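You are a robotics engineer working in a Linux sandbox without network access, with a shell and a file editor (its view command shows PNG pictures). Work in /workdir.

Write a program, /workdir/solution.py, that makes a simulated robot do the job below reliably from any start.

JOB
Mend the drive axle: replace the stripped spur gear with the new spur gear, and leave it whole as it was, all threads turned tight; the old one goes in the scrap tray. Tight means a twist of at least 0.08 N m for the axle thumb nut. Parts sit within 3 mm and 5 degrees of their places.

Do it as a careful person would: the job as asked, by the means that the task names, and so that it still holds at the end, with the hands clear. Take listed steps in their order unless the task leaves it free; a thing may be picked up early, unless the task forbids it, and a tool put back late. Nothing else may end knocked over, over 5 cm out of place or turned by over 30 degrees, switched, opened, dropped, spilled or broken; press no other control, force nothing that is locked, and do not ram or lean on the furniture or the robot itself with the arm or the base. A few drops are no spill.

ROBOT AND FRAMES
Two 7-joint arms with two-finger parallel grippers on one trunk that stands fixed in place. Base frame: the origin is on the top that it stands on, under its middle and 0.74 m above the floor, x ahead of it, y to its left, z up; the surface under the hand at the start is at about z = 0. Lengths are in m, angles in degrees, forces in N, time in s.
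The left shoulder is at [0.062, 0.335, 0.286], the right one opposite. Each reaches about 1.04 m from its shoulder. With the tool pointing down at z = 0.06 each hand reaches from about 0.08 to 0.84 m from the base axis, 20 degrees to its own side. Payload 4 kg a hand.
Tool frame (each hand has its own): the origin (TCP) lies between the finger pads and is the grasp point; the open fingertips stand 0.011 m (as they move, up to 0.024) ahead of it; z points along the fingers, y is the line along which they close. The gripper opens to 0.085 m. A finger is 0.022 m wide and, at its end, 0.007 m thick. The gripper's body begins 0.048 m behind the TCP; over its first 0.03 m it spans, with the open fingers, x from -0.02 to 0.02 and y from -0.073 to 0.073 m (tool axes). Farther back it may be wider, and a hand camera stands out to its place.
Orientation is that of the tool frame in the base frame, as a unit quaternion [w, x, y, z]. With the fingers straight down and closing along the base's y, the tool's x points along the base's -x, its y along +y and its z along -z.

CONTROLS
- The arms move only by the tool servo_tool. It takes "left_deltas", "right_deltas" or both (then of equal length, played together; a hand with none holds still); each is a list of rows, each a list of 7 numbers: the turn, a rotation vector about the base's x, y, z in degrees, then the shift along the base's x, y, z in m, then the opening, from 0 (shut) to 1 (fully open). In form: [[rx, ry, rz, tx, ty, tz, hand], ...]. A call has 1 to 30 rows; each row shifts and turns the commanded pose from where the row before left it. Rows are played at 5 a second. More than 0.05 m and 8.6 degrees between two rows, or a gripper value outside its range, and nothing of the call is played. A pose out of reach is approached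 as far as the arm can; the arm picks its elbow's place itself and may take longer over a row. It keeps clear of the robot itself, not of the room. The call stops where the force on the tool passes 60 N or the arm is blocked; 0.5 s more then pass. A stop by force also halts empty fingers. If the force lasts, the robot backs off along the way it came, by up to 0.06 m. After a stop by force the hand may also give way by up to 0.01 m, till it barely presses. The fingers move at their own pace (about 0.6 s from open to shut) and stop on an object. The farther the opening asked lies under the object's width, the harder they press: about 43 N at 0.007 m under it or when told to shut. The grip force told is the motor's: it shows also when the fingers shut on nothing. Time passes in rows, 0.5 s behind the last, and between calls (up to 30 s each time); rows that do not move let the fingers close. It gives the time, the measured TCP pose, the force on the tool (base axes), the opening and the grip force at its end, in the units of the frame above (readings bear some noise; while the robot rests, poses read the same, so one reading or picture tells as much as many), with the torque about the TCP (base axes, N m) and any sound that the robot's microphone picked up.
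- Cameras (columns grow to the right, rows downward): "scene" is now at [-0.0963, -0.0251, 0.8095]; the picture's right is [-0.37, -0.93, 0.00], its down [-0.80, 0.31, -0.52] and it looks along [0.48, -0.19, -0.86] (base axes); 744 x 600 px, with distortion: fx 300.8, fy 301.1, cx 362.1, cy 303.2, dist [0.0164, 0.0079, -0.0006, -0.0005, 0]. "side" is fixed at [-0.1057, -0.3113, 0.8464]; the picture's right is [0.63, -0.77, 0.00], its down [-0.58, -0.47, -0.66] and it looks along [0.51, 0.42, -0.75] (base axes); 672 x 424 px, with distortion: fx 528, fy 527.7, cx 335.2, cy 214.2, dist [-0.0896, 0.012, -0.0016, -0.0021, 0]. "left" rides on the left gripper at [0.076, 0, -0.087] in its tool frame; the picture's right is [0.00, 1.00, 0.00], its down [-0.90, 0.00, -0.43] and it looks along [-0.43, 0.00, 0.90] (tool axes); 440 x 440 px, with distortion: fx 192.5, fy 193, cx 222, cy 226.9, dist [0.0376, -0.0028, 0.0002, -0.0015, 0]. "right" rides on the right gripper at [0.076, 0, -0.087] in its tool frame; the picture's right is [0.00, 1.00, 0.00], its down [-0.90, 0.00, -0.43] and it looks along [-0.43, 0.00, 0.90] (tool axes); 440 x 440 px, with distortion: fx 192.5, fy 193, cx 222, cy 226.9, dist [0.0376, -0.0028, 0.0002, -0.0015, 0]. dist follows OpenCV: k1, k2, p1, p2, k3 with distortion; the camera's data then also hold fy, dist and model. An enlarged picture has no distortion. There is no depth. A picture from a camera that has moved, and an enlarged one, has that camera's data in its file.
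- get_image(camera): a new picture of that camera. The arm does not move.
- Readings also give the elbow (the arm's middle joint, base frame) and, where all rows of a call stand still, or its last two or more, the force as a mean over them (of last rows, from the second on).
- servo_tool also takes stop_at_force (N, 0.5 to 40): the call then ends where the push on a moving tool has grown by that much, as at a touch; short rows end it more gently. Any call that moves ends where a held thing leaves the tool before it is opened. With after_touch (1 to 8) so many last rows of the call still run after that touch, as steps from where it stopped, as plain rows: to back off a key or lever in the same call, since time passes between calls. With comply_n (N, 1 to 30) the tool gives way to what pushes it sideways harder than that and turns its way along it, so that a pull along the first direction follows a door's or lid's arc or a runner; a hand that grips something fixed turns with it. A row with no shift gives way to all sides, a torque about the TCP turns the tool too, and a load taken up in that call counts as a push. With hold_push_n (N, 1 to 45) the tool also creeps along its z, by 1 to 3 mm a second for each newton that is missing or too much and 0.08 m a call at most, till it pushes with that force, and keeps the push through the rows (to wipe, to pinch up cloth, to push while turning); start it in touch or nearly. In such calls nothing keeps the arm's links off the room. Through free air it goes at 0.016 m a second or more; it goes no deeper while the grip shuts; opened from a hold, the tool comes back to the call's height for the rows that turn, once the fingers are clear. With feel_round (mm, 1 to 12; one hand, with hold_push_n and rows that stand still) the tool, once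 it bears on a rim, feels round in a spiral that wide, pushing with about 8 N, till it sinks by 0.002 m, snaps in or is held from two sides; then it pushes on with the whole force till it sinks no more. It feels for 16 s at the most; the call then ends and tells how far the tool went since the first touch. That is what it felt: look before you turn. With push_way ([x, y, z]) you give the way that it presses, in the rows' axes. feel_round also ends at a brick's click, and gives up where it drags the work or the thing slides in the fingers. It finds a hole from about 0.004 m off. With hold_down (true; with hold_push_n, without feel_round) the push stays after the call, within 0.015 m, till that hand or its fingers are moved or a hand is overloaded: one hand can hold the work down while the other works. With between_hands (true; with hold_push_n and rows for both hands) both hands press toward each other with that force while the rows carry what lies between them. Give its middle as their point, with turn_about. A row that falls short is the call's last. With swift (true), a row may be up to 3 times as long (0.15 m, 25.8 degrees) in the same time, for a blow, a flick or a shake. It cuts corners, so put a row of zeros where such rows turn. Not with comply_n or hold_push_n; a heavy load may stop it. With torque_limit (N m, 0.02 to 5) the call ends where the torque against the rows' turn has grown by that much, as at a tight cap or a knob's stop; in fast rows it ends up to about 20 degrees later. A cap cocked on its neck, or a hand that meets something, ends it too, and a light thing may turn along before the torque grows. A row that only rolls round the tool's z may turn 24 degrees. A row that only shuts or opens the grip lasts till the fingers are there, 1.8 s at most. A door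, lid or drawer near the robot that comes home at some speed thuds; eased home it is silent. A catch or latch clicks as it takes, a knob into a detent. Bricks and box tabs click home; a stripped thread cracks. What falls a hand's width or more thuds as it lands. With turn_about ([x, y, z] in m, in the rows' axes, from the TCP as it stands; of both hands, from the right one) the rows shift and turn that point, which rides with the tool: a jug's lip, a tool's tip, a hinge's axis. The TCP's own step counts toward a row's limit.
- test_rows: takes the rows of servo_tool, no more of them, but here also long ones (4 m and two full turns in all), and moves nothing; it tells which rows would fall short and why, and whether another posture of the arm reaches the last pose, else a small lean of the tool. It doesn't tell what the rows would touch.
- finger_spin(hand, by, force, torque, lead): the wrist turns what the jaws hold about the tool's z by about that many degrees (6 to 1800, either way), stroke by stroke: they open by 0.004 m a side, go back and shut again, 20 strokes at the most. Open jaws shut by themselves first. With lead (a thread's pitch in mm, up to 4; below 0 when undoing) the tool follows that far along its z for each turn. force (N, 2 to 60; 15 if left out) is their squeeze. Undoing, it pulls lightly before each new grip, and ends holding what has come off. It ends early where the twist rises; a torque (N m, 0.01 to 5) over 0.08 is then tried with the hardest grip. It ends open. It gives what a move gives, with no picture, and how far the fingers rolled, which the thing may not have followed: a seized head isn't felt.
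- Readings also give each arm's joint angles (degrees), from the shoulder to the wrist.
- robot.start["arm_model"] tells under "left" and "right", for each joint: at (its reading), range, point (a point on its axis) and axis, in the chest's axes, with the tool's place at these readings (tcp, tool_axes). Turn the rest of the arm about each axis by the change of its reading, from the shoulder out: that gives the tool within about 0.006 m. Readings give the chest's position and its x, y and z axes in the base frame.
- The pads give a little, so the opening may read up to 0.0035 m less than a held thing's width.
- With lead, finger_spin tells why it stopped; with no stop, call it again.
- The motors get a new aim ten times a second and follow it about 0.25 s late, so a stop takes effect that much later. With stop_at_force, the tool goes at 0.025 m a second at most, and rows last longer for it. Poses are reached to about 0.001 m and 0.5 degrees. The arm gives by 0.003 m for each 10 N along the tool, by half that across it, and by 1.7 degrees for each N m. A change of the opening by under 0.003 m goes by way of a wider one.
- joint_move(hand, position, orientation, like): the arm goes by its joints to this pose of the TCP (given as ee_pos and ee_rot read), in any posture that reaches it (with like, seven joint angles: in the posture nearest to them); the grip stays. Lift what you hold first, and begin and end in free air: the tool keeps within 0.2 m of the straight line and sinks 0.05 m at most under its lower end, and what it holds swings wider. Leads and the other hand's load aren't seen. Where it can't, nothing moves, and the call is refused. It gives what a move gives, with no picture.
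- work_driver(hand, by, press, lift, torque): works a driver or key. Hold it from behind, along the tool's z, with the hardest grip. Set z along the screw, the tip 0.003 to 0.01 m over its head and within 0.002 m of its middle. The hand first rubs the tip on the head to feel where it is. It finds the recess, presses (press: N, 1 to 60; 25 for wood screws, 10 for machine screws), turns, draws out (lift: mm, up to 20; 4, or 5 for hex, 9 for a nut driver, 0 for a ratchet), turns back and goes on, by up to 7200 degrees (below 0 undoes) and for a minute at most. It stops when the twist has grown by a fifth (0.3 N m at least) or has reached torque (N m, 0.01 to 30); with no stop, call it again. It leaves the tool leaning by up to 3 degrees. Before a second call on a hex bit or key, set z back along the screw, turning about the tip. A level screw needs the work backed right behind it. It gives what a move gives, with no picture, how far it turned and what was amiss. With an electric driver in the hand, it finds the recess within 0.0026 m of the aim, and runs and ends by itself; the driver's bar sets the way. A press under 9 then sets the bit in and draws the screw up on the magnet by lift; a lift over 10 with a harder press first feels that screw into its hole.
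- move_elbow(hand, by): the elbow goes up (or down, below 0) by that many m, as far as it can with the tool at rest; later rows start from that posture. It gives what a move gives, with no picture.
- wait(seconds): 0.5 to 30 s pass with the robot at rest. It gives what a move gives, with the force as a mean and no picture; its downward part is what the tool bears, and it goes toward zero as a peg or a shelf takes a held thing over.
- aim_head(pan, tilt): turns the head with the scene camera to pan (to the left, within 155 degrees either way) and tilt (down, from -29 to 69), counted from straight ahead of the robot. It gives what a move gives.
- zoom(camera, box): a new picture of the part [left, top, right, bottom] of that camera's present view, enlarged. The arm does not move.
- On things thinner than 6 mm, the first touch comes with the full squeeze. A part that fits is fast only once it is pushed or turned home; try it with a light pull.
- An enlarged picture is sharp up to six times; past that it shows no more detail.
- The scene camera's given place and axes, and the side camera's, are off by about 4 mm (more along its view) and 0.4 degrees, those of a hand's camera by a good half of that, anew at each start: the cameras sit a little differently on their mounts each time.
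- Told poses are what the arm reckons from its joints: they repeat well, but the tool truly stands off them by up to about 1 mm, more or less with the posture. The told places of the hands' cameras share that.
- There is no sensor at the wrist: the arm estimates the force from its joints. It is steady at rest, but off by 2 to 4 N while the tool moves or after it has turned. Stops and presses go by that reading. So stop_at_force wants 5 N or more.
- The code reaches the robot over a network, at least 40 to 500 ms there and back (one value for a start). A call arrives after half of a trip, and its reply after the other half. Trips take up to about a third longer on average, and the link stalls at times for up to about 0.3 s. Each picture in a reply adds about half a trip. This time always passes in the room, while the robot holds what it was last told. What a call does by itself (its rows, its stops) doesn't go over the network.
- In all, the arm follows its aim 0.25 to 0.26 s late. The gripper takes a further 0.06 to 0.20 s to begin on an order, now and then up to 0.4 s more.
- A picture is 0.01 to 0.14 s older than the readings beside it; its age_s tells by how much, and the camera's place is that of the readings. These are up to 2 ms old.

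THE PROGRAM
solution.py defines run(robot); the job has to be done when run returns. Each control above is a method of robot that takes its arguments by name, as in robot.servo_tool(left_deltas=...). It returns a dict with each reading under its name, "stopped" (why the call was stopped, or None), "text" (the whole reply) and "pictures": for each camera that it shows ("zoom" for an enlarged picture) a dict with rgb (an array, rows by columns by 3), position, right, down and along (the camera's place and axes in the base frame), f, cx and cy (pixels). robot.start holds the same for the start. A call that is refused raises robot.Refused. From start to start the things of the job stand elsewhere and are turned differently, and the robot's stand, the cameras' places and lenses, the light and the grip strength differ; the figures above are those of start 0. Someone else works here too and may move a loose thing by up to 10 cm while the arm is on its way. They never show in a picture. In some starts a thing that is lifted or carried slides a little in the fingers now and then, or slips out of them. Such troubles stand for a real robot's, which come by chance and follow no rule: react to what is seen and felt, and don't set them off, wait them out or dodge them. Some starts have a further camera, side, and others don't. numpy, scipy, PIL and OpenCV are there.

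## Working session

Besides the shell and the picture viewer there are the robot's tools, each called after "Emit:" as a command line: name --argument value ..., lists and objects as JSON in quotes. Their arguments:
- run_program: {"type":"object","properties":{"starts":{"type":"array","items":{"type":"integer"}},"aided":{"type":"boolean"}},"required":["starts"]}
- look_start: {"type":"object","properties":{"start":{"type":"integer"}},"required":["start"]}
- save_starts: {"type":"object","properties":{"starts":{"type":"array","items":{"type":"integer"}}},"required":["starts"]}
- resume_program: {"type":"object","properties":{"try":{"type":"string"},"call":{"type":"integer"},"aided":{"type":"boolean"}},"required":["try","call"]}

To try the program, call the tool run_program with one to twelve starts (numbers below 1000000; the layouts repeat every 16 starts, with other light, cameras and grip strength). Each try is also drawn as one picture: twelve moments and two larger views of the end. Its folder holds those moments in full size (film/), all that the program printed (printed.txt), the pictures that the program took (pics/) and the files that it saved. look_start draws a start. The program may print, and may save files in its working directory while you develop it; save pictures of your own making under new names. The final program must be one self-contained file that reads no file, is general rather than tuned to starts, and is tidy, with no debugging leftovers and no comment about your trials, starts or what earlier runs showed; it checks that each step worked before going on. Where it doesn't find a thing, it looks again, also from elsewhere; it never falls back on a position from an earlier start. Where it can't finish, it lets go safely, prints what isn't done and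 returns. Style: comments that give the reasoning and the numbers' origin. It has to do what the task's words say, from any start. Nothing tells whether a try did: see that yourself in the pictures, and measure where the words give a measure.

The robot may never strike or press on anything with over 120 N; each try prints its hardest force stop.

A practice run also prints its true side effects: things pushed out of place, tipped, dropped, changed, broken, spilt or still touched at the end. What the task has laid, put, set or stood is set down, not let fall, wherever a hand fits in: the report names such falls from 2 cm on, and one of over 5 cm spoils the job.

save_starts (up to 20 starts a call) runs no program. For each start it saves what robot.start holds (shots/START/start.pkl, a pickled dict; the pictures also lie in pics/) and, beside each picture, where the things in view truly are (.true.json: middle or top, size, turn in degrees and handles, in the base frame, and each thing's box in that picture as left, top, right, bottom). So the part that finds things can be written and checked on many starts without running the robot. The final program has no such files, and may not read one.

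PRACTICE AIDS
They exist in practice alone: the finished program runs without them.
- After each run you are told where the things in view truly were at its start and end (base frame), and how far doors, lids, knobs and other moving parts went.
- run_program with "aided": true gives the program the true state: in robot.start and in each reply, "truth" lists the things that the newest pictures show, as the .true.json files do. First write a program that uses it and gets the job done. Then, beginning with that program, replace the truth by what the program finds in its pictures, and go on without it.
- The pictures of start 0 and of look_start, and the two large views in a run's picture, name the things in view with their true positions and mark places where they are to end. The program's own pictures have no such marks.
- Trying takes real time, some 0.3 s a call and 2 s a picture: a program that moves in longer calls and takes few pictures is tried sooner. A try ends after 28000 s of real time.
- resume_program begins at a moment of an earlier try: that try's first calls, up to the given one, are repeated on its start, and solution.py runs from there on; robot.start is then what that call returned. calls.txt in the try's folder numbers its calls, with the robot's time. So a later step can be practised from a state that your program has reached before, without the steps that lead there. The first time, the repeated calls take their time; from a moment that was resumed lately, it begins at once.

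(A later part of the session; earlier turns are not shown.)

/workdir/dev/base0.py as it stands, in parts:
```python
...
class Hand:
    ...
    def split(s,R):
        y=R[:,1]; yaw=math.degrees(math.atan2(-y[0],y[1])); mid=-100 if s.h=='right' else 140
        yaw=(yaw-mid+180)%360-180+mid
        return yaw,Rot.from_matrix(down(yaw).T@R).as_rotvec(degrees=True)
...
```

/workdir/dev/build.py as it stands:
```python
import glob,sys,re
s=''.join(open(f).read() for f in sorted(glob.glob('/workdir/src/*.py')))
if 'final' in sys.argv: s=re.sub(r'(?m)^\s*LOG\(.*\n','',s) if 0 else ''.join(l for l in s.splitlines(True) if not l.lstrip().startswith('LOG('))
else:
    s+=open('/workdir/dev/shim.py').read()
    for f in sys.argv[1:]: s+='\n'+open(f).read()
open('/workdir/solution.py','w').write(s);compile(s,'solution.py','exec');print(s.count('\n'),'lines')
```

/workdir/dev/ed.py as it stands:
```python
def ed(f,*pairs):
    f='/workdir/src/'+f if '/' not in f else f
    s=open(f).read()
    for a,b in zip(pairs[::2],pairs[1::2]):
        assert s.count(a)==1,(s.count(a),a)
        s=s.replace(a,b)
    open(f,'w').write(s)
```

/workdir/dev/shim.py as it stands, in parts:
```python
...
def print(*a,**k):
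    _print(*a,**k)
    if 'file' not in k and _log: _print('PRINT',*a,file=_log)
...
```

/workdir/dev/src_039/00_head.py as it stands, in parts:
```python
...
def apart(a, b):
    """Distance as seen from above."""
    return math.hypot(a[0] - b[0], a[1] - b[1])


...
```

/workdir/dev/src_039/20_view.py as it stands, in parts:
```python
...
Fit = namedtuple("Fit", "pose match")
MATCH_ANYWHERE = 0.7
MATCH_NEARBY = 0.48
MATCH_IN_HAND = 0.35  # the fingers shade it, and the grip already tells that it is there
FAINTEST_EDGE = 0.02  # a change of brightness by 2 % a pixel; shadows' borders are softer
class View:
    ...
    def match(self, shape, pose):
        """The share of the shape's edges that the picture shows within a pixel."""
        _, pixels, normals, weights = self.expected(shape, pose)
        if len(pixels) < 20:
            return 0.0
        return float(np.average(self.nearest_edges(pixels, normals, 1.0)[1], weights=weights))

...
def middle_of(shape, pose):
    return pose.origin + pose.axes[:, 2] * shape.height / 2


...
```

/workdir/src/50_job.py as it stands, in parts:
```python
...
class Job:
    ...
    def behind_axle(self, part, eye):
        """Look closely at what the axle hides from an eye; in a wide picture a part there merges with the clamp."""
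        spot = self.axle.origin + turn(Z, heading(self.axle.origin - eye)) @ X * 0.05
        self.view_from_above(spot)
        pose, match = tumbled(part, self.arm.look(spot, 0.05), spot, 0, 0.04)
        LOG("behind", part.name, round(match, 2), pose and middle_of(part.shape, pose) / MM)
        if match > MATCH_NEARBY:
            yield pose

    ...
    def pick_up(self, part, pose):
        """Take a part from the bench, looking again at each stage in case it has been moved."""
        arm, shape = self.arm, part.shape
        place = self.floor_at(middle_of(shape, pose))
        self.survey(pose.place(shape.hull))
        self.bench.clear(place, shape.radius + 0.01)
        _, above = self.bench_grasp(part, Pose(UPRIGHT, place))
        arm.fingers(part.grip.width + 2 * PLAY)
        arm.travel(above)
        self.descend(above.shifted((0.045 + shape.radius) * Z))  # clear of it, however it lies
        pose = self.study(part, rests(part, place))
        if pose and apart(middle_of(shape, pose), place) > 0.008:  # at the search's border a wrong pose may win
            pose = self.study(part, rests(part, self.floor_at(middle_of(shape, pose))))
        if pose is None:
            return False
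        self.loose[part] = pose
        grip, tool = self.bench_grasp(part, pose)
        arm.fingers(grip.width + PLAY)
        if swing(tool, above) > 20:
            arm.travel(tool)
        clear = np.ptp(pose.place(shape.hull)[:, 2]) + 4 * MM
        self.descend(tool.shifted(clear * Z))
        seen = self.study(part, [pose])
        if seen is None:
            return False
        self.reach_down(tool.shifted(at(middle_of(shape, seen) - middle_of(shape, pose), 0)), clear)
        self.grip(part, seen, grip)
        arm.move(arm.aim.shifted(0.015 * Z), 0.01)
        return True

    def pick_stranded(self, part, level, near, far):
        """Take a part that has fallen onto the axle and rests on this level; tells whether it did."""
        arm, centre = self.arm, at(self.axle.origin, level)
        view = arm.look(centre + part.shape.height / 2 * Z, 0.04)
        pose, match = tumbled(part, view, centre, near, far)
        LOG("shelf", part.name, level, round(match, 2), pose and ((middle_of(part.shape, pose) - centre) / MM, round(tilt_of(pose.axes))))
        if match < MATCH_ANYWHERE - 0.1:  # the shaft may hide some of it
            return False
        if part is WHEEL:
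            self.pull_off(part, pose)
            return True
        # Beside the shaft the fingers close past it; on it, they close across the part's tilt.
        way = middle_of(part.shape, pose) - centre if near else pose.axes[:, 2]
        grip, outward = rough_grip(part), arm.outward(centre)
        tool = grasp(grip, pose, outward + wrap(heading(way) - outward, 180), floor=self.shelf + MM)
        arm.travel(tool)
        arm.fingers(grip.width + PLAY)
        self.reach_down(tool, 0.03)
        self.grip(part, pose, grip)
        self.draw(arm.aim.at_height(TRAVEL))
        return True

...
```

```bash
cd /workdir && python - <<'E'
import glob,re
import numpy as np
for f in sorted(glob.glob('runs/03[4-9]*/log.txt')+glob.glob('runs/04*/log.txt')):
    T={};ax=None
    for l in open(f):
        m=re.match(r'\s+TRUE (.*?) \[(.*?)\]',l)
        if m:
            T[m.group(1)]=np.array(list(map(float,m.group(2).split(','))))*1000
            if ax is None and m.group(1) in('foam wheel','stripped spur gear'): ax=T[m.group(1)]
        if l.startswith('behind'):
            name=' '.join(l.split()[1:3]);t=T.get({'thumb nut':'axle thumb nut'}.get(name,name));p=re.search(r'\[(.*)\]',l)
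            if p:
                p=np.array(list(map(float,p.group(1).split())))
                print(f[5:-8],'behind',name,l.split()[3],'r',round(np.hypot(*(p-ax)[:2])),'z',round(p[2]),'TRUE' if np.hypot(*(p-t)[:2])<8 else 'false')
        m=re.match(r'choose (\w+) \[(.*?)\] (\S+) \[\((-?\d+), (-?\d+), ([\d.]+)',l)
        if m and float(m.group(6))>16:
            p=np.array(list(map(float,m.group(2).split())))
            print(f[5:-8],'   choose',m.group(1),'r',round(np.hypot(*(p-ax)[:2])),'lean',m.group(5),'crowd',m.group(6))
E
```

```text
034_start0    choose left r 37 lean -24 crowd 33.9
034_start0    choose left r 39 lean 0 crowd 33.1
034_start0    choose left r 41 lean 0 crowd 32.1
034_start0    choose left r 41 lean 0 crowd 32.1
034_start0    choose left r 41 lean 0 crowd 32.1
034_start0    choose left r 49 lean -40 crowd 28.5
034_start0    choose left r 48 lean -40 crowd 28.5
034_start0    choose left r 41 lean -24 crowd 31.2
034_start0    choose left r 45 lean -24 crowd 28.5
034_start0    choose left r 49 lean 40 crowd 28.7
034_start0    choose left r 49 lean 40 crowd 28.4
034_start0    choose left r 45 lean 24 crowd 30.2
034_start0    choose left r 43 lean 12 crowd 30.9
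034_start0    choose left r 18 lean -24 crowd 43.3
034_start0    choose left r 22 lean -40 crowd 37.0
034_start0    choose left r 22 lean 40 crowd 38.1
034_start0    choose left r 22 lean 40 crowd 39.1
034_start24    choose left r 37 lean -24 crowd 32.9
034_start24    choose left r 37 lean 0 crowd 37.3
034_start24    choose left r 44 lean 40 crowd 31.3
034_start24    choose left r 37 lean 0 crowd 36.9
034_start24    choose left r 44 lean -40 crowd 31.3
034_start24    choose left r 37 lean 0 crowd 38.2
034_start24    choose left r 38 lean 24 crowd 34.5
034_start24    choose left r 265 lean -24 crowd 34.9
034_start28    choose left r 37 lean -24 crowd 32.9
034_start28    choose left r 41 lean 0 crowd 33.1
034_start28    choose left r 40 lean 0 crowd 33.9
034_start28    choose left r 40 lean 0 crowd 35.1
034_start28    choose left r 40 lean -24 crowd 30.6
034_start28    choose left r 38 lean 0 crowd 35.1
034_start28    choose left r 40 lean -24 crowd 31.7
034_start28    choose left r 38 lean 0 crowd 34.8
034_start28    choose left r 39 lean 0 crowd 33.9
034_start28    choose left r 40 lean -24 crowd 31.9
034_start3    choose left r 38 lean -24 crowd 32.3
034_start3    choose left r 41 lean 24 crowd 30.8
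034_start3    choose left r 40 lean 0 crowd 35.1
034_start3    choose left r 39 lean 0 crowd 35.1
034_start3    choose left r 39 lean 0 crowd 37.3
034_start3    choose left r 47 lean -40 crowd 30.7
034_start3    choose left r 46 lean -40 crowd 30.7
034_start3    choose left r 39 lean 0 crowd 37.4
034_start3    choose left r 40 lean 0 crowd 37.3
034_start3    choose left r 34 lean 0 crowd 35.9
034_start3    choose left r 39 lean 0 crowd 37.4
034_start3    choose left r 40 lean 0 crowd 37.3
034_start3    choose left r 41 lean -24 crowd 42.7
035_start0    choose left r 49 lean -12 crowd 25.3
035_start0    choose left r 47 lean -12 crowd 26.0
035_start0    choose left r 47 lean -12 crowd 26.0
035_start0    choose right r 373 lean 0 crowd 35.2
035_start0    choose right r 389 lean 40 crowd 31.5
035_start24    choose right r 260 lean -40 crowd 33.5
035_start24    choose right r 440 lean 12 crowd 35.3
035_start24    choose right r 440 lean 12 crowd 35.3
035_start24    choose right r 445 lean 12 crowd 43.6
035_start24    choose right r 440 lean 12 crowd 36.0
035_start24    choose right r 440 lean 12 crowd 35.1
035_start28    choose left r 58 lean -12 crowd 23.9
035_start28    choose left r 54 lean -12 crowd 20.9
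035_start28    choose left r 54 lean -12 crowd 23.9
035_start28    choose left r 57 lean -12 crowd 24.1
035_start28    choose left r 57 lean -12 crowd 18.3
035_start28    choose left r 58 lean -12 crowd 25.2
035_start28    choose left r 57 lean -12 crowd 23.9
035_start28    choose left r 58 lean -12 crowd 23.9
035_start28    choose left r 57 lean -12 crowd 23.3
035_start28    choose left r 58 lean -12 crowd 23.3
035_start28    choose left r 57 lean -12 crowd 20.3
035_start28    choose left r 58 lean -12 crowd 20.3
035_start3    choose left r 48 lean -12 crowd 26.3
035_start3    choose left r 47 lean -12 crowd 26.3
035_start3    choose left r 48 lean -12 crowd 26.0
035_start3    choose left r 47 lean -12 crowd 26.3
035_start3    choose left r 47 lean -12 crowd 26.3
035_start3    choose left r 351 lean 54 crowd 38.3
035_start3    choose right r 411 lean 0 crowd 31.5
035_start3    choose left r 100 lean 0 crowd 21.7
035_start3    choose left r 100 lean 0 crowd 22.0
035_start3    choose left r 100 lean 0 crowd 22.0
035_start3    choose left r 99 lean 0 crowd 25.6
036_start24 behind thrust cone 0.91 r 50 z 4 TRUE
036_start24    choose left r 97 lean -40 crowd 18.7
036_start24    choose left r 111 lean -40 crowd 27.0
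036_start24 behind thumb nut 0.69 r 53 z 9 TRUE
036_start24    choose left r 177 lean 40 crowd 19.4
036_start28 behind thrust cone 0.96 r 44 z 7 TRUE
036_start28    choose left r 71 lean -40 crowd 37.4
036_start28    choose left r 81 lean -40 crowd 35.7
036_start28    choose left r 79 lean -40 crowd 33.9
036_start3 behind thrust cone 0.51 r 49 z 4 false
036_start3 behind thrust cone 0.61 r 51 z 9 TRUE
036_start3 behind thumb nut 0.83 r 44 z 5 TRUE
036_start3    choose left r 34 lean -12 crowd 33.7
036_start3    choose left r 36 lean -12 crowd 33.7
036_start3 behind thumb nut 0.84 r 46 z 0 TRUE
036_start6 behind thrust cone 0.89 r 55 z 8 TRUE
036_start6    choose left r 121 lean -24 crowd 16.7
037_start14    choose right r 49 lean 0 crowd 32.5
037_start14    choose right r 49 lean 0 crowd 32.5
037_start14    choose right r 49 lean 0 crowd 32.5
037_start14    choose right r 49 lean 0 crowd 32.5
037_start14    choose right r 49 lean 0 crowd 32.5
037_start25    choose right r 384 lean 40 crowd 79.3
037_start25    choose right r 380 lean 54 crowd 68.0
037_start25    choose left r 384 lean -40 crowd 57.3
037_start25    choose right r 384 lean 40 crowd 79.3
037_start25    choose left r 371 lean -40 crowd 39.5
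037_start25    choose right r 367 lean 54 crowd 52.0
037_start25    choose left r 383 lean -40 crowd 55.8
037_start25    choose right r 383 lean 40 crowd 79.0
037_start25    choose left r 374 lean -40 crowd 42.0
037_start25    choose right r 370 lean 54 crowd 54.0
037_start25    choose left r 384 lean -40 crowd 57.3
037_start25    choose right r 384 lean 40 crowd 79.3
037_start25    choose left r 370 lean -40 crowd 39.5
037_start25    choose right r 366 lean 54 crowd 51.0
037_start25    choose left r 383 lean -40 crowd 56.0
037_start25    choose right r 383 lean 40 crowd 78.3
037_start25    choose left r 373 lean -40 crowd 40.8
037_start25    choose right r 369 lean 54 crowd 53.0
037_start25    choose left r 383 lean -40 crowd 55.8
037_start25    choose right r 382 lean 40 crowd 78.0
037_start6    choose left r 161 lean -14 crowd 16.3
040_start14    choose left r 72 lean 0 crowd 16.1
040_start14    choose left r 81 lean -40 crowd 19.4
040_start14    choose left r 73 lean -40 crowd 20.4
040_start14    choose left r 389 lean -40 crowd 42.7
040_start14    choose right r 450 lean -40 crowd 50.7
040_start14 behind thrust cone 0.75 r 52 z 0 false
040_start14    choose right r 65 lean 0 crowd 22.1
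040_start14    choose right r 73 lean -40 crowd 20.0
040_start14    choose left r 226 lean -24 crowd 28.0
040_start14    choose left r 226 lean -24 crowd 28.0
040_start17    choose left r 396 lean 24 crowd 31.7
040_start17    choose left r 208 lean -40 crowd 35.1
040_start17    choose left r 401 lean 24 crowd 31.3
040_start17    choose left r 276 lean -40 crowd 32.2
040_start17    choose left r 399 lean 24 crowd 32.2
040_start31    choose left r 219 lean -24 crowd 26.0
040_start31    choose left r 219 lean -24 crowd 27.0
040_start6    choose left r 160 lean -14 crowd 20.6
043_start21 behind thumb nut 0.58 r 51 z 7 false
043_start21 behind thumb nut 0.48 r 31 z 24 false
043_start21 behind thumb nut 0.56 r 32 z 26 false
043_start21    choose left r 42 lean -12 crowd 32.4
043_start21    choose left r 28 lean -12 crowd 42.7
043_start21    choose left r 28 lean -12 crowd 41.9
043_start21    choose left r 35 lean -12 crowd 35.9
043_start21    choose right r 35 lean -12 crowd 35.6
043_start21 behind thumb nut 0.5 r 30 z 13 false
043_start21    choose left r 40 lean -12 crowd 33.9
043_start21    choose left r 37 lean -12 crowd 34.0
043_start21    choose left r 38 lean -12 crowd 33.7
043_start21 behind thumb nut 0.47 r 29 z 11 false
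043_start21    choose right r 38 lean -12 crowd 33.7
043_start21 behind thumb nut 0.46 r 31 z 22 false
043_start21    choose right r 38 lean -12 crowd 33.7
043_start21    choose right r 31 lean -12 crowd 39.8
043_start26    choose left r 87 lean 24 crowd 16.4
043_start26    choose left r 52 lean 0 crowd 28.5
```

```bash
cd /workdir && python - <<'E'
exec(open('/workdir/dev/ed.py').read())
ed('20_view.py','MATCH_ANYWHERE = 0.7\n','MATCH_ANYWHERE = 0.7\nMATCH_BY_AXLE = 0.6  # shaft or clamp may hide some of it, and have round edges of their own\n')
ed('50_job.py','''        if match < MATCH_ANYWHERE - 0.1:  # the shaft may hide some of it
''','''        if match < MATCH_BY_AXLE:
''','''        if match > MATCH_NEARBY:
            yield pose''','''        if match > MATCH_BY_AXLE:
            yield pose''','''        if pose is None:
            return False
        self.loose[part] = pose
''','''        # Nearer than 0.036 m to the axle, the hand would catch under the wheel.
        if pose is None or apart(middle_of(shape, pose), self.axle.origin) < 0.036:
            return False
        self.loose[part] = pose
''')
E
grep -l "blocked\|leant" runs/0[234]*/log.txt runs/027*/printed.txt; grep -h -A9 "come off" runs/026_start8006/log.txt runs/040_start30/log.txt runs/040_start11/log.txt | grep " move\|posture" | cut -c1-130
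```

```text
runs/035_start0/log.txt
runs/043_start14/log.txt
  #70 move t 313.1 [176.5   5.1 159.3] F [-0.4, 0.1, 0.0] o 0.0173 g 39.2 j [ 76  17   7 118  -2  46  33] |  
  #71 move t 316.9 [176.4   5.  162.4] F [4.8, 1.3, -2.8] o 0.0173 g 38.7 j [ 56  18 -18 117   7  46 143] |  
  #65 move t 326.6 [174.6   4.4 158.5] F [0.6, 0.1, 0.5] o 0.0173 g 40.6 j [ 78  17   9 118  -3  46  33] |  
  #66 move t 330.7 [174.4   4.5 161.5] F [2.3, 2.0, 0.0] o 0.0173 g 40.4 j [ 57  17 -17 118   7  46 142] |  
  #70 move t 317.8 [ 277.9 -169.6  157.5] F [1.6, 0.7, 0.4] o 0.0171 g 45.7 j [ 53  42 -24  77  17  64  37] |  
  #71 move t 321.5 [ 277.6 -169.7  161.4] F [-1.5, -0.3, 3.2] o 0.0171 g 46.1 j [ 40  50 -52  77  39  72 142] |  
```

```bash
cd /workdir && grep -m1 -B6 "blocked\|leant" runs/035_start0/log.txt | cut -c1-220; python - <<'E'
import glob,re
for f in sorted(glob.glob('runs/02[68]*/log.txt')+glob.glob('runs/037*/log.txt')+glob.glob('runs/040*/log.txt')):
    w=(0,);x=(0,)
    for l in open(f):
        m=re.search(r' j \[([^\]]*)\]',l)
        if m and ' spin ' not in l and ' rest ' not in l:
            j=list(map(int,m.group(1).split()))
            if j[2]<w[0]: w=(j[2],l.split()[0],j)
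    if w[0]<-60: print(f[5:-8],w)
E
```

```text
pick thrust cone [(0.42, 180, 41), (0.46, 0, -137), (0.36, 90, 135), (0.52, 90, 90), (0.38, 90, 52), (0.48, 90, 0), (0.41, 116, -92), (0.33, 117, -102), (0.31, 121, 62), (0.31, 119, -177)]
pick odd 0.85 38
choose right [ 590. -395.   27.] 8.0 [(-83, 40, 31.5)] 1
  #635 rest t 1276.9 [ 580.9 -390.6   82.9] F [0.8, 2.9, -1.1] o 0.0295 g 0.1 j [  20   44    7  104   58   42 -130] |  
  #636 move t 1278.4 [ 580.3 -390.5  178. ] F [-1.7, 0.7, -2.9] o 0.0295 g 0.1 j [  18   34    4  100   50   52 -116] |  
  #637 move t 1279.8 [ 589.9 -394.5  178.3] F [-1.1, 3.1, -0.8] o 0.0295 g 0.1 j [  17   43    5   81   38   71 -121] |  
  #638 move t 1285.7 [ 590.3 -395.2   50.2] F [1.0, -2.3, 1.0] o 0.0295 g 0.1 j [  18   55    6   85   41   58 -131] |  ['the right wrist leant on something, up to 7 N']
026_start261310 (-67, '#396', [23, 29, -67, 115, 33, 57, 84])
026_start8006 (-68, '#421', [21, 30, -68, 115, 34, 57, 85])
037_start23 (-61, '#611', [16, 37, -61, 108, -10, 42, 83])
037_start25 (-66, '#197', [26, 53, -66, 102, -1, 21, 66])
037_start3 (-63, '#343', [16, 48, -63, 109, 24, 4, 28])
037_start4 (-65, '#584', [-28, 49, -65, 110, -13, 54, 105])
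037_start6 (-67, '#505', [22, 29, -67, 116, 33, 56, 84])
040_start14 (-68, '#919', [22, 30, -68, 114, 33, 58, 85])
040_start29 (-82, '#376', [13, 66, -82, 99, 43, 29, 30])
040_start30 (-68, '#624', [22, 30, -68, 115, 34, 57, 84])
040_start31 (-83, '#297', [-40, 27, -83, 120, 7, 46, 61])
040_start6 (-68, '#476', [22, 30, -68, 115, 34, 57, 84])
```

```bash
cd /workdir && rm -rf dev/src_044 && cp -r src dev/src_044 && python dev/build.py final && cp solution.py dev/final_c.py && awk 'length>120{print FILENAME": "FNR}' solution.py; grep -n "LOG\|traceback\|open(\|truth" solution.py; python -m pyflakes solution.py 2>&1 | head; python - <<'E'
import re,ast,collections
s=open('/workdir/solution.py').read()
t=ast.parse(s)
names=set()
for n in ast.walk(t):
    if isinstance(n,(ast.FunctionDef,ast.ClassDef)): names.add(n.name)
    if isinstance(n,ast.Name) and isinstance(n.ctx,ast.Store): names.add(n.id)
    if isinstance(n,ast.Attribute) and isinstance(n.ctx,ast.Store): names.add(n.attr)
    if isinstance(n,ast.alias): names.add(n.asname or n.name)
c=collections.Counter(re.findall(r'\w+',s))
print([n for n in names if c[n]<2])
E
grep -n -i "trial\|start [0-9]\|earlier run\|probe" solution.py | head; grep -n "MATCH_BY_AXLE\|0.036" solution.py
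```

```text
1727 lines
python3.13: No module named pyflakes
[]
171:        probes = points[:, None] + rays[:, None] * steps[:, None]
172:        rows = np.clip(probes[..., 2] / self.CELL, 0, len(self.solid) - 1).astype(int)
173:        columns = np.minimum(np.hypot(probes[..., 0], probes[..., 1]) / self.CELL, self.solid.shape[1] - 1)
299:        probes = (pixels[:, None] + normals[:, None] * offsets[:, None]).astype(np.float32)
300:        gx, gy = (cv2.remap(g, probes, None, cv2.INTER_LINEAR) for g in (self.gx, self.gy))
217:MATCH_BY_AXLE = 0.6  # shaft or clamp may hide some of it, and have round edges of their own
1173:        if match > MATCH_BY_AXLE:
1400:        # Nearer than 0.036 m to the axle, the hand would catch under the wheel.
1401:        if pose is None or apart(middle_of(shape, pose), self.axle.origin) < 0.036:
1423:        if match < MATCH_BY_AXLE:
1502:        self.descend(tool.shifted(0.036 * Z))  # even the wheel may have been moved there meanwhile
```

```bash
cd /workdir && python -c "
import random
L=list(range(16));random.shuffle(L);M=L[:];random.shuffle(M)
print([random.randrange(1000,62000)*16+l for l in L+M[:8]])"
```

```text
[446861, 273950, 461559, 688083, 637240, 90687, 683458, 272198, 519451, 407884, 259893, 777721, 35604, 391792, 515105, 90778, 464144, 356451, 908632, 551583, 205350, 170106, 161982, 561541]
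```

Emit:
run_program --starts '[446861,273950,461559,688083,637240,90687,683458,272198,519451,407884,259893,777721]'

```text
start 446861: the program ran to its end; ended at 1092 s after 567 calls; force stops 0; side effects: none; picture: runs/044_start446861/film.png
truly, at the start (base frame, m): new spur gear middle [0.25, -0.065, 0.005], turned -175.0 degrees; foam wheel middle [0.377, -0.07, 0.089], turned -90.0 degrees; thrust cone middle [0.377, -0.07, 0.109], turned -90.0 degrees; axle thumb nut middle [0.377, -0.07, 0.122], turned -90.0 degrees; stripped spur gear middle [0.377, -0.07, 0.055], turned -90.0 degrees; scrap top [0.397, 0.095, 0.004], turned -87.0 degrees; scrap tray middle [0.397, 0.095, 0.013], turned -87.0 degrees; drive axle leaflet middle [0.619, -0.162, 0.133], turned -97.0 degrees; upper wishbone middle [0.38, 0.296, 0.004], turned -94.0 degrees; cross brace middle [0.462, 0.32, 0.004], turned -85.0 degrees; bumper plate middle [0.514, 0.355, 0.004], turned -93.0 degrees; lower wishbone middle [0.293, 0.326, 0.023], turned -87.0 degrees; kingpin spring middle [0.452, 0.395, 0.006], turned -90.0 degrees; right steering block middle [0.378, 0.386, 0.009], turned -95.0 degrees; riser block middle [0.292, 0.41, 0.004], turned -86.0 degrees; thumb nut middle [0.277, 0.465, 0.006], turned -90.0 degrees
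truly, at the end (base frame, m): new spur gear middle [0.377, -0.07, 0.055], turned -180.0 degrees; foam wheel middle [0.376, -0.07, 0.089], turned -90.0 degrees; thrust cone middle [0.377, -0.07, 0.109], turned -84.0 degrees; axle thumb nut middle [0.377, -0.07, 0.122], turned -113.0 degrees; stripped spur gear middle [0.394, 0.094, 0.009], turned -14.0 degrees; scrap top [0.397, 0.095, 0.004], turned -87.0 degrees; scrap tray middle [0.397, 0.095, 0.013], turned -87.0 degrees; upper wishbone middle [0.38, 0.296, 0.004], turned -94.0 degrees; lower wishbone middle [0.293, 0.326, 0.023], turned -87.0 degrees; cross brace middle [0.462, 0.32, 0.004], turned -85.0 degrees; right steering block middle [0.378, 0.386, 0.009], turned -95.0 degrees; riser block middle [0.292, 0.41, 0.004], turned -86.0 degrees; kingpin spring middle [0.452, 0.395, 0.006], turned -90.0 degrees; bumper plate middle [0.514, 0.355, 0.004], turned -93.0 degrees; thumb nut middle [0.277, 0.465, 0.006], turned -90.0 degrees
Trying again: the arm did not get there (stopped in row 3 (left hand): the held thing left the tool; the commanded pose is now the measured one).
Trying again: the drive hub slipped out.
The axle is mended and the stripped gear lies in the scrap tray.

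start 273950: the program ran to its end; ended at 972 s after 474 calls; force stops 0; side effects: none; picture: runs/044_start273950/film.png
truly, at the start (base frame, m): new spur gear middle [0.317, -0.078, 0.005], turned -38.0 degrees; foam wheel middle [0.175, 0.005, 0.089], turned -45.0 degrees; thrust cone middle [0.175, 0.005, 0.109], turned -45.0 degrees; axle thumb nut middle [0.175, 0.005, 0.122], turned -45.0 degrees; stripped spur gear middle [0.175, 0.005, 0.055], turned -45.0 degrees; scrap top [0.124, -0.085, 0.004], turned 37.0 degrees; drive axle leaflet middle [0.34, 0.172, 0.133], turned -44.0 degrees
truly, at the end (base frame, m): new spur gear middle [0.175, 0.005, 0.055], turned -45.0 degrees; foam wheel middle [0.175, 0.004, 0.089], turned -45.0 degrees; thrust cone middle [0.174, 0.005, 0.109], turned -45.0 degrees; axle thumb nut middle [0.175, 0.005, 0.122], turned -161.0 degrees; stripped spur gear middle [0.124, -0.086, 0.009], turned -54.0 degrees; scrap top [0.124, -0.085, 0.004], turned 37.0 degrees; scrap tray middle [0.124, -0.085, 0.013], turned 37.0 degrees; drive axle leaflet middle [0.34, 0.172, 0.133], turned -44.0 degrees; upper wishbone middle [-0.082, 0.266, 0.004], turned -49.0 degrees
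The axle is mended and the stripped gear lies in the scrap tray.

start 461559: the program ran to its end; ended at 972 s after 492 calls; force stops 0; side effects: none; picture: runs/044_start461559/film.png
truly, at the start (base frame, m): new spur gear middle [0.363, -0.112, 0.005], turned 64.0 degrees; foam wheel middle [0.277, -0.07, 0.089], turned -90.0 degrees; thrust cone middle [0.277, -0.07, 0.109], turned -90.0 degrees; axle thumb nut middle [0.277, -0.07, 0.122], turned -90.0 degrees; stripped spur gear middle [0.277, -0.07, 0.055], turned -90.0 degrees; scrap top [0.297, 0.095, 0.004], turned -87.0 degrees; drive axle leaflet middle [0.532, -0.16, 0.133], turned -86.0 degrees; scrap tray middle [0.297, 0.095, 0.013], turned -87.0 degrees; cross brace middle [0.362, 0.32, 0.004], turned -85.0 degrees; bumper plate middle [0.414, 0.355, 0.004], turned -93.0 degrees; upper wishbone middle [0.28, 0.296, 0.004], turned -94.0 degrees; kingpin spring middle [0.352, 0.395, 0.006], turned -90.0 degrees
truly, at the end (base frame, m): new spur gear middle [0.277, -0.07, 0.055], turned 45.0 degrees; foam wheel middle [0.277, -0.069, 0.089], turned -90.0 degrees; thrust cone middle [0.277, -0.07, 0.109], turned -102.0 degrees; axle thumb nut middle [0.277, -0.07, 0.122], turned -123.0 degrees; stripped spur gear middle [0.297, 0.096, 0.009], turned -74.0 degrees; scrap top [0.297, 0.095, 0.004], turned -87.0 degrees; scrap tray middle [0.297, 0.095, 0.013], turned -87.0 degrees; upper wishbone middle [0.28, 0.296, 0.004], turned -94.0 degrees; lower wishbone middle [0.193, 0.326, 0.023], turned -87.0 degrees; cross brace middle [0.362, 0.32, 0.004], turned -85.0 degrees; right steering block middle [0.278, 0.386, 0.009], turned -95.0 degrees; riser block middle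 [0.192, 0.41, 0.004], turned -86.0 degrees; kingpin spring middle [0.352, 0.395, 0.006], turned -90.0 degrees; bumper plate middle [0.414, 0.355, 0.004], turned -93.0 degrees
The axle is mended and the stripped gear lies in the scrap tray.

start 688083: the program ran to its end; ended at 946 s after 468 calls; force stops 0; side effects: none; picture: runs/044_start688083/film.png
truly, at the start (base frame, m): new spur gear middle [0.35, -0.268, 0.005], turned 35.0 degrees; foam wheel middle [0.327, -0.07, 0.089], turned -90.0 degrees; thrust cone middle [0.327, -0.07, 0.109], turned -90.0 degrees; axle thumb nut middle [0.327, -0.07, 0.122], turned -90.0 degrees; stripped spur gear middle [0.327, -0.07, 0.055], turned -90.0 degrees; scrap top [0.347, 0.095, 0.004], turned -87.0 degrees; drive axle leaflet middle [0.561, 0.039, 0.133], turned -85.0 degrees; scrap tray middle [0.347, 0.095, 0.013], turned -87.0 degrees; cross brace middle [0.412, 0.32, 0.004], turned -85.0 degrees; bumper plate middle [0.464, 0.355, 0.004], turned -93.0 degrees
truly, at the end (base frame, m): new spur gear middle [0.327, -0.07, 0.055], turned 48.0 degrees; foam wheel middle [0.326, -0.07, 0.089], turned -90.0 degrees; thrust cone middle [0.327, -0.07, 0.109], turned -89.0 degrees; axle thumb nut middle [0.327, -0.07, 0.122], turned 154.0 degrees; stripped spur gear middle [0.346, 0.097, 0.009], turned -89.0 degrees; scrap top [0.347, 0.095, 0.004], turned -87.0 degrees; scrap tray middle [0.347, 0.095, 0.013], turned -87.0 degrees; upper wishbone middle [0.33, 0.296, 0.004], turned -94.0 degrees; lower wishbone middle [0.243, 0.326, 0.023], turned -87.0 degrees; drive axle leaflet middle [0.561, 0.039, 0.133], turned -85.0 degrees; cross brace middle [0.412, 0.32, 0.004],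 turned -85.0 degrees; right steering block middle [0.328, 0.386, 0.009], turned -95.0 degrees; riser block middle [0.242, 0.41, 0.004], turned -86.0 degrees; kingpin spring middle [0.402, 0.395, 0.006], turned -90.0 degrees; bumper plate middle [0.464, 0.355, 0.004], turned -93.0 degrees; thumb nut middle [0.227, 0.465, 0.006], turned -90.0 degrees
The axle is mended and the stripped gear lies in the scrap tray.

start 637240: the program ran to its end; ended at 1137 s after 488 calls; force stops 0; side effects: none; picture: runs/044_start637240/film.png
truly, at the start (base frame, m): new spur gear middle [0.384, -0.107, 0.005], turned 16.0 degrees; foam wheel middle [0.277, -0.07, 0.089], turned -90.0 degrees; thrust cone middle [0.277, -0.07, 0.109], turned -90.0 degrees; axle thumb nut middle [0.277, -0.07, 0.122], turned -90.0 degrees; stripped spur gear middle [0.277, -0.07, 0.055], turned -90.0 degrees; scrap top [0.297, 0.095, 0.004], turned -87.0 degrees; drive axle leaflet middle [0.532, -0.098, 0.133], turned -91.0 degrees; scrap tray middle [0.297, 0.095, 0.013], turned -87.0 degrees; cross brace middle [0.362, 0.32, 0.004], turned -85.0 degrees; bumper plate middle [0.414, 0.355, 0.004], turned -93.0 degrees; upper wishbone middle [0.28, 0.296, 0.004], turned -94.0 degrees; kingpin spring middle [0.352, 0.395, 0.006], turned -90.0 degrees
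truly, at the end (base frame, m): new spur gear middle [0.277, -0.07, 0.055], turned 134.0 degrees; foam wheel middle [0.278, -0.07, 0.089], turned -90.0 degrees; thrust cone middle [0.277, -0.07, 0.109], turned -91.0 degrees; axle thumb nut middle [0.277, -0.07, 0.122], turned -123.0 degrees; stripped spur gear middle [0.298, 0.096, 0.009], turned -73.0 degrees; scrap top [0.297, 0.095, 0.004], turned -87.0 degrees; scrap tray middle [0.297, 0.095, 0.013], turned -87.0 degrees; upper wishbone middle [0.28, 0.296, 0.004], turned -94.0 degrees; lower wishbone middle [0.193, 0.326, 0.023], turned -87.0 degrees; cross brace middle [0.362, 0.32, 0.004], turned -85.0 degrees; right steering block middle [0.278, 0.386, 0.009], turned -95.0 degrees; bumper plate middle [0.414, 0.355, 0.004], turned -93.0 degrees; kingpin spring middle [0.352, 0.395, 0.006], turned -90.0 degrees; riser block middle [0.192, 0.41, 0.004], turned -86.0 degrees; drive axle leaflet middle [0.532, -0.098, 0.133], turned -91.0 degrees
The axle is mended and the stripped gear lies in the scrap tray.

start 90687: the program ran to its end; ended at 1031 s after 526 calls; force stops 0; side effects: none; picture: runs/044_start90687/film.png
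truly, at the start (base frame, m): new spur gear middle [0.198, -0.213, 0.005], turned -38.0 degrees; foam wheel middle [0.277, -0.07, 0.089], turned -90.0 degrees; thrust cone middle [0.277, -0.07, 0.109], turned -90.0 degrees; axle thumb nut middle [0.277, -0.07, 0.122], turned -90.0 degrees; stripped spur gear middle [0.277, -0.07, 0.055], turned -90.0 degrees; scrap top [0.297, 0.095, 0.004], turned -87.0 degrees; drive axle leaflet middle [0.491, -0.08, 0.133], turned -88.0 degrees; scrap tray middle [0.297, 0.095, 0.013], turned -87.0 degrees
truly, at the end (base frame, m): new spur gear middle [0.277, -0.07, 0.055], turned -46.0 degrees; foam wheel middle [0.277, -0.069, 0.089], turned -151.0 degrees; thrust cone middle [0.277, -0.07, 0.109], turned -91.0 degrees; axle thumb nut middle [0.277, -0.07, 0.122], turned -122.0 degrees; stripped spur gear middle [0.297, 0.098, 0.009], turned -89.0 degrees; scrap top [0.297, 0.095, 0.004], turned -87.0 degrees; scrap tray middle [0.297, 0.095, 0.013], turned -87.0 degrees; upper wishbone middle [0.28, 0.296, 0.004], turned -94.0 degrees; lower wishbone middle [0.193, 0.326, 0.023], turned -87.0 degrees; cross brace middle [0.362, 0.32, 0.004], turned -85.0 degrees; right steering block middle [0.278, 0.386, 0.009], turned -95.0 degrees; riser block middle [0.192, 0.41, 0.004], turned -86.0 degrees; kingpin spring middle [0.352, 0.395, 0.006], turned -90.0 degrees; bumper plate middle [0.414, 0.355, 0.004], turned -93.0 degrees; drive axle leaflet middle [0.491, -0.08, 0.133], turned -88.0 degrees; thumb nut middle [0.177, 0.465, 0.006], turned -90.0 degrees
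Trying again: the arm did not get there (stopped in row 1 (left hand): the held thing left the tool; the commanded pose is now the measured one).
The axle is mended and the stripped gear lies in the scrap tray.

start 683458: the program ran to its end; ended at 1003 s after 486 calls; force stops 0; side effects: none; picture: runs/044_start683458/film.png
truly, at the start (base frame, m): new spur gear middle [0.282, -0.051, 0.005], turned -91.0 degrees; drive hub middle [0.277, -0.12, 0.07], turned -90.0 degrees; foam wheel middle [0.277, -0.12, 0.089], turned -90.0 degrees; thrust cone middle [0.277, -0.12, 0.109], turned -90.0 degrees; axle thumb nut middle [0.277, -0.12, 0.122], turned -90.0 degrees; stripped spur gear middle [0.277, -0.12, 0.055], turned -90.0 degrees; scrap top [0.28, -0.235, 0.004], turned -19.0 degrees; drive axle leaflet middle [0.508, 0.003, 0.133], turned -85.0 degrees; scrap tray middle [0.28, -0.235, 0.013], turned -19.0 degrees; blue pit towel middle [0.291, -0.687, 0.021], its own corners [[0.255, -0.649, 0.001], [0.205, -0.758, 0.002], [0.441, -0.692, 0.001], [0.302, -0.578, 0.001]], 26% lying open
truly, at the end (base frame, m): new spur gear middle [0.277, -0.12, 0.055], turned 135.0 degrees; drive hub middle [0.277, -0.12, 0.07], turned -101.0 degrees; foam wheel middle [0.277, -0.121, 0.089], turned -91.0 degrees; thrust cone middle [0.277, -0.12, 0.109], turned -92.0 degrees; axle thumb nut middle [0.277, -0.12, 0.122], turned -126.0 degrees; stripped spur gear middle [0.28, -0.235, 0.009], turned -95.0 degrees; scrap top [0.28, -0.235, 0.004], turned -19.0 degrees; scrap tray middle [0.28, -0.235, 0.013], turned -19.0 degrees; drive axle leaflet middle [0.508, 0.003, 0.133], turned -85.0 degrees
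The axle is mended and the stripped gear lies in the scrap tray.

start 272198: the program ran to its end; ended at 1260 s after 508 calls; force stops 0; side effects: none; picture: runs/044_start272198/film.png
truly, at the start (base frame, m): new spur gear middle [0.228, -0.254, 0.005], turned 69.0 degrees; foam wheel middle [0.175, 0.005, 0.089], turned -45.0 degrees; thrust cone middle [0.175, 0.005, 0.109], turned -45.0 degrees; axle thumb nut middle [0.175, 0.005, 0.122], turned -45.0 degrees; stripped spur gear middle [0.175, 0.005, 0.055], turned -45.0 degrees; scrap top [0.072, 0.136, 0.004], turned -42.0 degrees; drive axle leaflet middle [0.364, 0.165, 0.133], turned -47.0 degrees; blue pit towel middle [0.585, -0.386, 0.021], its own corners [[0.533, -0.385, 0.001], [0.574, -0.498, 0.002], [0.695, -0.284, 0.001], [0.517, -0.302, 0.001]], 26% lying open; folded club t-shirt middle [0.362, -0.547, 0.031], turned -44.0 degrees
truly, at the end (base frame, m): new spur gear middle [0.175, 0.005, 0.055], turned 92.0 degrees; foam wheel middle [0.174, 0.006, 0.089], turned -44.0 degrees; thrust cone middle [0.175, 0.005, 0.109], turned -44.0 degrees; axle thumb nut middle [0.175, 0.005, 0.122], turned -161.0 degrees; stripped spur gear middle [0.075, 0.135, 0.009], turned -30.0 degrees; scrap top [0.072, 0.136, 0.004], turned -42.0 degrees; scrap tray middle [0.072, 0.136, 0.013], turned -42.0 degrees; upper wishbone middle [-0.082, 0.266, 0.004], turned -49.0 degrees; lower wishbone middle [-0.164, 0.226, 0.023], turned -42.0 degrees; cross brace middle [-0.041, 0.341, 0.004], turned -40.0 degrees; right steering block middle [-0.147, 0.328, 0.009], turned -50.0 degrees; riser block middle [-0.225, 0.284, 0.004], turned -41.0 degrees; kingpin spring middle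 [-0.101, 0.387, 0.006], turned -45.0 degrees; bumper plate middle [-0.029, 0.402, 0.004], turned -48.0 degrees; drive axle leaflet middle [0.364, 0.165, 0.133], turned -47.0 degrees; thumb nut middle [-0.274, 0.313, 0.006], turned -45.0 degrees
The axle is mended and the stripped gear lies in the scrap tray.

start 519451: the program ran to its end; ended at 1024 s after 481 calls; force stops 0; side effects: none; picture: runs/044_start519451/film.png
truly, at the start (base frame, m): new spur gear middle [0.216, -0.323, 0.005], turned -113.0 degrees; drive hub middle [0.277, -0.17, 0.07], turned -90.0 degrees; foam wheel middle [0.277, -0.17, 0.089], turned -90.0 degrees; thrust cone middle [0.277, -0.17, 0.109], turned -90.0 degrees; axle thumb nut middle [0.277, -0.17, 0.122], turned -90.0 degrees; stripped spur gear middle [0.277, -0.17, 0.055], turned -90.0 degrees; scrap top [0.297, -0.005, 0.004], turned -87.0 degrees; drive axle leaflet middle [0.515, -0.221, 0.133], turned -85.0 degrees; scrap tray middle [0.297, -0.005, 0.013], turned -87.0 degrees; blue pit towel middle [0.29, -0.737, 0.021], its own corners [[0.254, -0.699, 0.001], [0.204, -0.808, 0.002], [0.441, -0.743, 0.001], [0.302, -0.629, 0.001]], 26% lying open
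truly, at the end (base frame, m): new spur gear middle [0.277, -0.17, 0.055], turned -132.0 degrees; drive hub middle [0.277, -0.17, 0.069], turned -89.0 degrees; foam wheel middle [0.278, -0.171, 0.089], turned -89.0 degrees; thrust cone middle [0.277, -0.17, 0.109], turned -89.0 degrees; axle thumb nut middle [0.277, -0.17, 0.122], turned -157.0 degrees; stripped spur gear middle [0.297, -0.003, 0.009], turned -19.0 degrees; scrap top [0.297, -0.005, 0.004], turned -87.0 degrees; scrap tray middle [0.297, -0.005, 0.013], turned -87.0 degrees; upper wishbone middle [0.28, 0.196, 0.004], turned -94.0 degrees; lower wishbone middle [0.194, 0.226, 0.023], turned -87.0 degrees; cross brace middle [0.362, 0.22, 0.004], turned -85.0 degrees; right steering block middle [0.278, 0.286, 0.009], turned -95.0 degrees; bumper plate middle [0.414, 0.255, 0.004], turned -93.0 degrees; kingpin spring middle [0.352, 0.295, 0.006], turned -90.0 degrees; riser block middle [0.192, 0.31, 0.004], turned -86.0 degrees; thumb nut middle [0.177, 0.365, 0.006], turned -90.0 degrees
The axle is mended and the stripped gear lies in the scrap tray.

start 407884: the program ran to its end; ended at 1013 s after 502 calls; force stops 0; side effects: none; picture: runs/044_start407884/film.png
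truly, at the start (base frame, m): new spur gear middle [0.304, -0.244, 0.005], turned 160.0 degrees; drive hub middle [0.277, -0.12, 0.07], turned -90.0 degrees; foam wheel middle [0.277, -0.12, 0.089], turned -90.0 degrees; thrust cone middle [0.277, -0.12, 0.109], turned -90.0 degrees; axle thumb nut middle [0.277, -0.12, 0.122], turned -90.0 degrees; stripped spur gear middle [0.277, -0.12, 0.055], turned -90.0 degrees; scrap top [0.183, -0.185, 0.004], turned -164.0 degrees; drive axle leaflet middle [0.538, -0.105, 0.133], turned -93.0 degrees; blue pit towel middle [0.291, -0.687, 0.021], its own corners [[0.255, -0.649, 0.001], [0.205, -0.758, 0.002], [0.441, -0.692, 0.001], [0.302, -0.578, 0.001]], 26% lying open
truly, at the end (base frame, m): new spur gear middle [0.277, -0.12, 0.055], turned -174.0 degrees; drive hub middle [0.277, -0.12, 0.07], turned -92.0 degrees; foam wheel middle [0.276, -0.12, 0.089], turned -92.0 degrees; thrust cone middle [0.277, -0.12, 0.109], turned -92.0 degrees; axle thumb nut middle [0.277, -0.12, 0.122], turned -124.0 degrees; stripped spur gear middle [0.182, -0.184, 0.009], turned -104.0 degrees; scrap top [0.183, -0.185, 0.004], turned -164.0 degrees; scrap tray middle [0.183, -0.185, 0.013], turned -164.0 degrees; drive axle leaflet middle [0.538, -0.105, 0.133], turned -93.0 degrees
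The axle is mended and the stripped gear lies in the scrap tray.

start 259893: the program ran to its end; ended at 970 s after 479 calls; force stops 0; side effects: none; picture: runs/044_start259893/film.png
truly, at the start (base frame, m): new spur gear middle [0.436, -0.196, 0.005], turned 55.0 degrees; foam wheel middle [0.377, -0.12, 0.089], turned -90.0 degrees; thrust cone middle [0.377, -0.12, 0.109], turned -90.0 degrees; axle thumb nut middle [0.377, -0.12, 0.122], turned -90.0 degrees; stripped spur gear middle [0.377, -0.12, 0.055], turned -90.0 degrees; scrap top [0.397, 0.045, 0.004], turned -87.0 degrees; scrap tray middle [0.397, 0.045, 0.013], turned -87.0 degrees; drive axle leaflet middle [0.601, -0.053, 0.133], turned -95.0 degrees; upper wishbone middle [0.38, 0.246, 0.004], turned -94.0 degrees
truly, at the end (base frame, m): new spur gear middle [0.377, -0.12, 0.055], turned 134.0 degrees; foam wheel middle [0.377, -0.121, 0.089], turned -90.0 degrees; thrust cone middle [0.377, -0.12, 0.109], turned -90.0 degrees; axle thumb nut middle [0.377, -0.12, 0.122], turned 155.0 degrees; stripped spur gear middle [0.398, 0.046, 0.009], turned -135.0 degrees; scrap top [0.397, 0.045, 0.004], turned -87.0 degrees; scrap tray middle [0.397, 0.045, 0.013], turned -87.0 degrees; upper wishbone middle [0.38, 0.246, 0.004], turned -94.0 degrees; lower wishbone middle [0.294, 0.276, 0.023], turned -87.0 degrees; cross brace middle [0.462, 0.27, 0.004], turned -85.0 degrees; drive axle leaflet middle [0.601, -0.053, 0.133], turned -95.0 degrees; right steering block middle [0.378, 0.336, 0.009], turned -95.0 degrees; riser block middle [0.292, 0.36, 0.004], turned -86.0 degrees; kingpin spring middle [0.452, 0.345, 0.006], turned -90.0 degrees; bumper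 plate middle [0.514, 0.305, 0.004], turned -93.0 degrees; thumb nut middle [0.277, 0.415, 0.006], turned -90.0 degrees
The axle is mended and the stripped gear lies in the scrap tray.

start 777721: the program ran to its end; ended at 1204 s after 487 calls; force stops 0; side effects: none; picture: runs/044_start777721/film.png
truly, at the start (base frame, m): new spur gear middle [0.191, -0.159, 0.005], turned 93.0 degrees; foam wheel middle [0.277, -0.07, 0.089], turned -90.0 degrees; thrust cone middle [0.277, -0.07, 0.109], turned -90.0 degrees; axle thumb nut middle [0.277, -0.07, 0.122], turned -90.0 degrees; stripped spur gear middle [0.277, -0.07, 0.055], turned -90.0 degrees; scrap top [0.297, 0.095, 0.004], turned -87.0 degrees; drive axle leaflet middle [0.517, -0.06, 0.133], turned -95.0 degrees; scrap tray middle [0.297, 0.095, 0.013], turned -87.0 degrees
truly, at the end (base frame, m): new spur gear middle [0.277, -0.07, 0.055], turned 89.0 degrees; foam wheel middle [0.276, -0.069, 0.089], turned -90.0 degrees; thrust cone middle [0.277, -0.07, 0.109], turned -90.0 degrees; axle thumb nut middle [0.277, -0.07, 0.122], turned -123.0 degrees; stripped spur gear middle [0.297, 0.099, 0.009], turned -74.0 degrees; scrap top [0.297, 0.095, 0.004], turned -87.0 degrees; scrap tray middle [0.297, 0.095, 0.013], turned -87.0 degrees; upper wishbone middle [0.28, 0.296, 0.004], turned -94.0 degrees; lower wishbone middle [0.193, 0.326, 0.023], turned -87.0 degrees; cross brace middle [0.362, 0.32, 0.004], turned -85.0 degrees; right steering block middle [0.278, 0.386, 0.009], turned -95.0 degrees; kingpin spring middle [0.352, 0.395, 0.006], turned -90.0 degrees; bumper plate middle [0.414, 0.355, 0.004], turned -93.0 degrees; riser block middle [0.192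, 0.41, 0.004], turned -86.0 degrees; drive axle leaflet middle [0.517, -0.06, 0.133], turned -95.0 degrees; thumb nut middle [0.177, 0.465, 0.006], turned -90.0 degrees
The axle is mended and the stripped gear lies in the scrap tray.
```

```bash
cd /workdir && ls runs/044_start446861/pics | tail -8; python - <<'E'
import glob,cv2,numpy as np,re
ims=[]
for d in sorted(glob.glob('runs/044_*')):
    z=sorted(glob.glob(d+'/pics/*zoom*.png'),key=lambda f:int(re.findall(r'\d+',f.split('/')[-1])[0]))
    pair=[cv2.resize(cv2.imread(f),(230,230),interpolation=cv2.INTER_AREA) for f in (z[-3],z[-1])]
    im=np.hstack(pair);cv2.putText(im,d.split('start')[1],(4,16),0,0.55,(0,255,255),2);ims.append(im)
cv2.imwrite('pics/ends_044.png',np.vstack([np.hstack(ims[i:i+3]) for i in range(0,12,3)]))
E
```

```text
582_zoom.json
582_zoom.png
597_zoom.json
597_zoom.png
601_zoom.json
601_zoom.png
602_zoom.json
602_zoom.png
```

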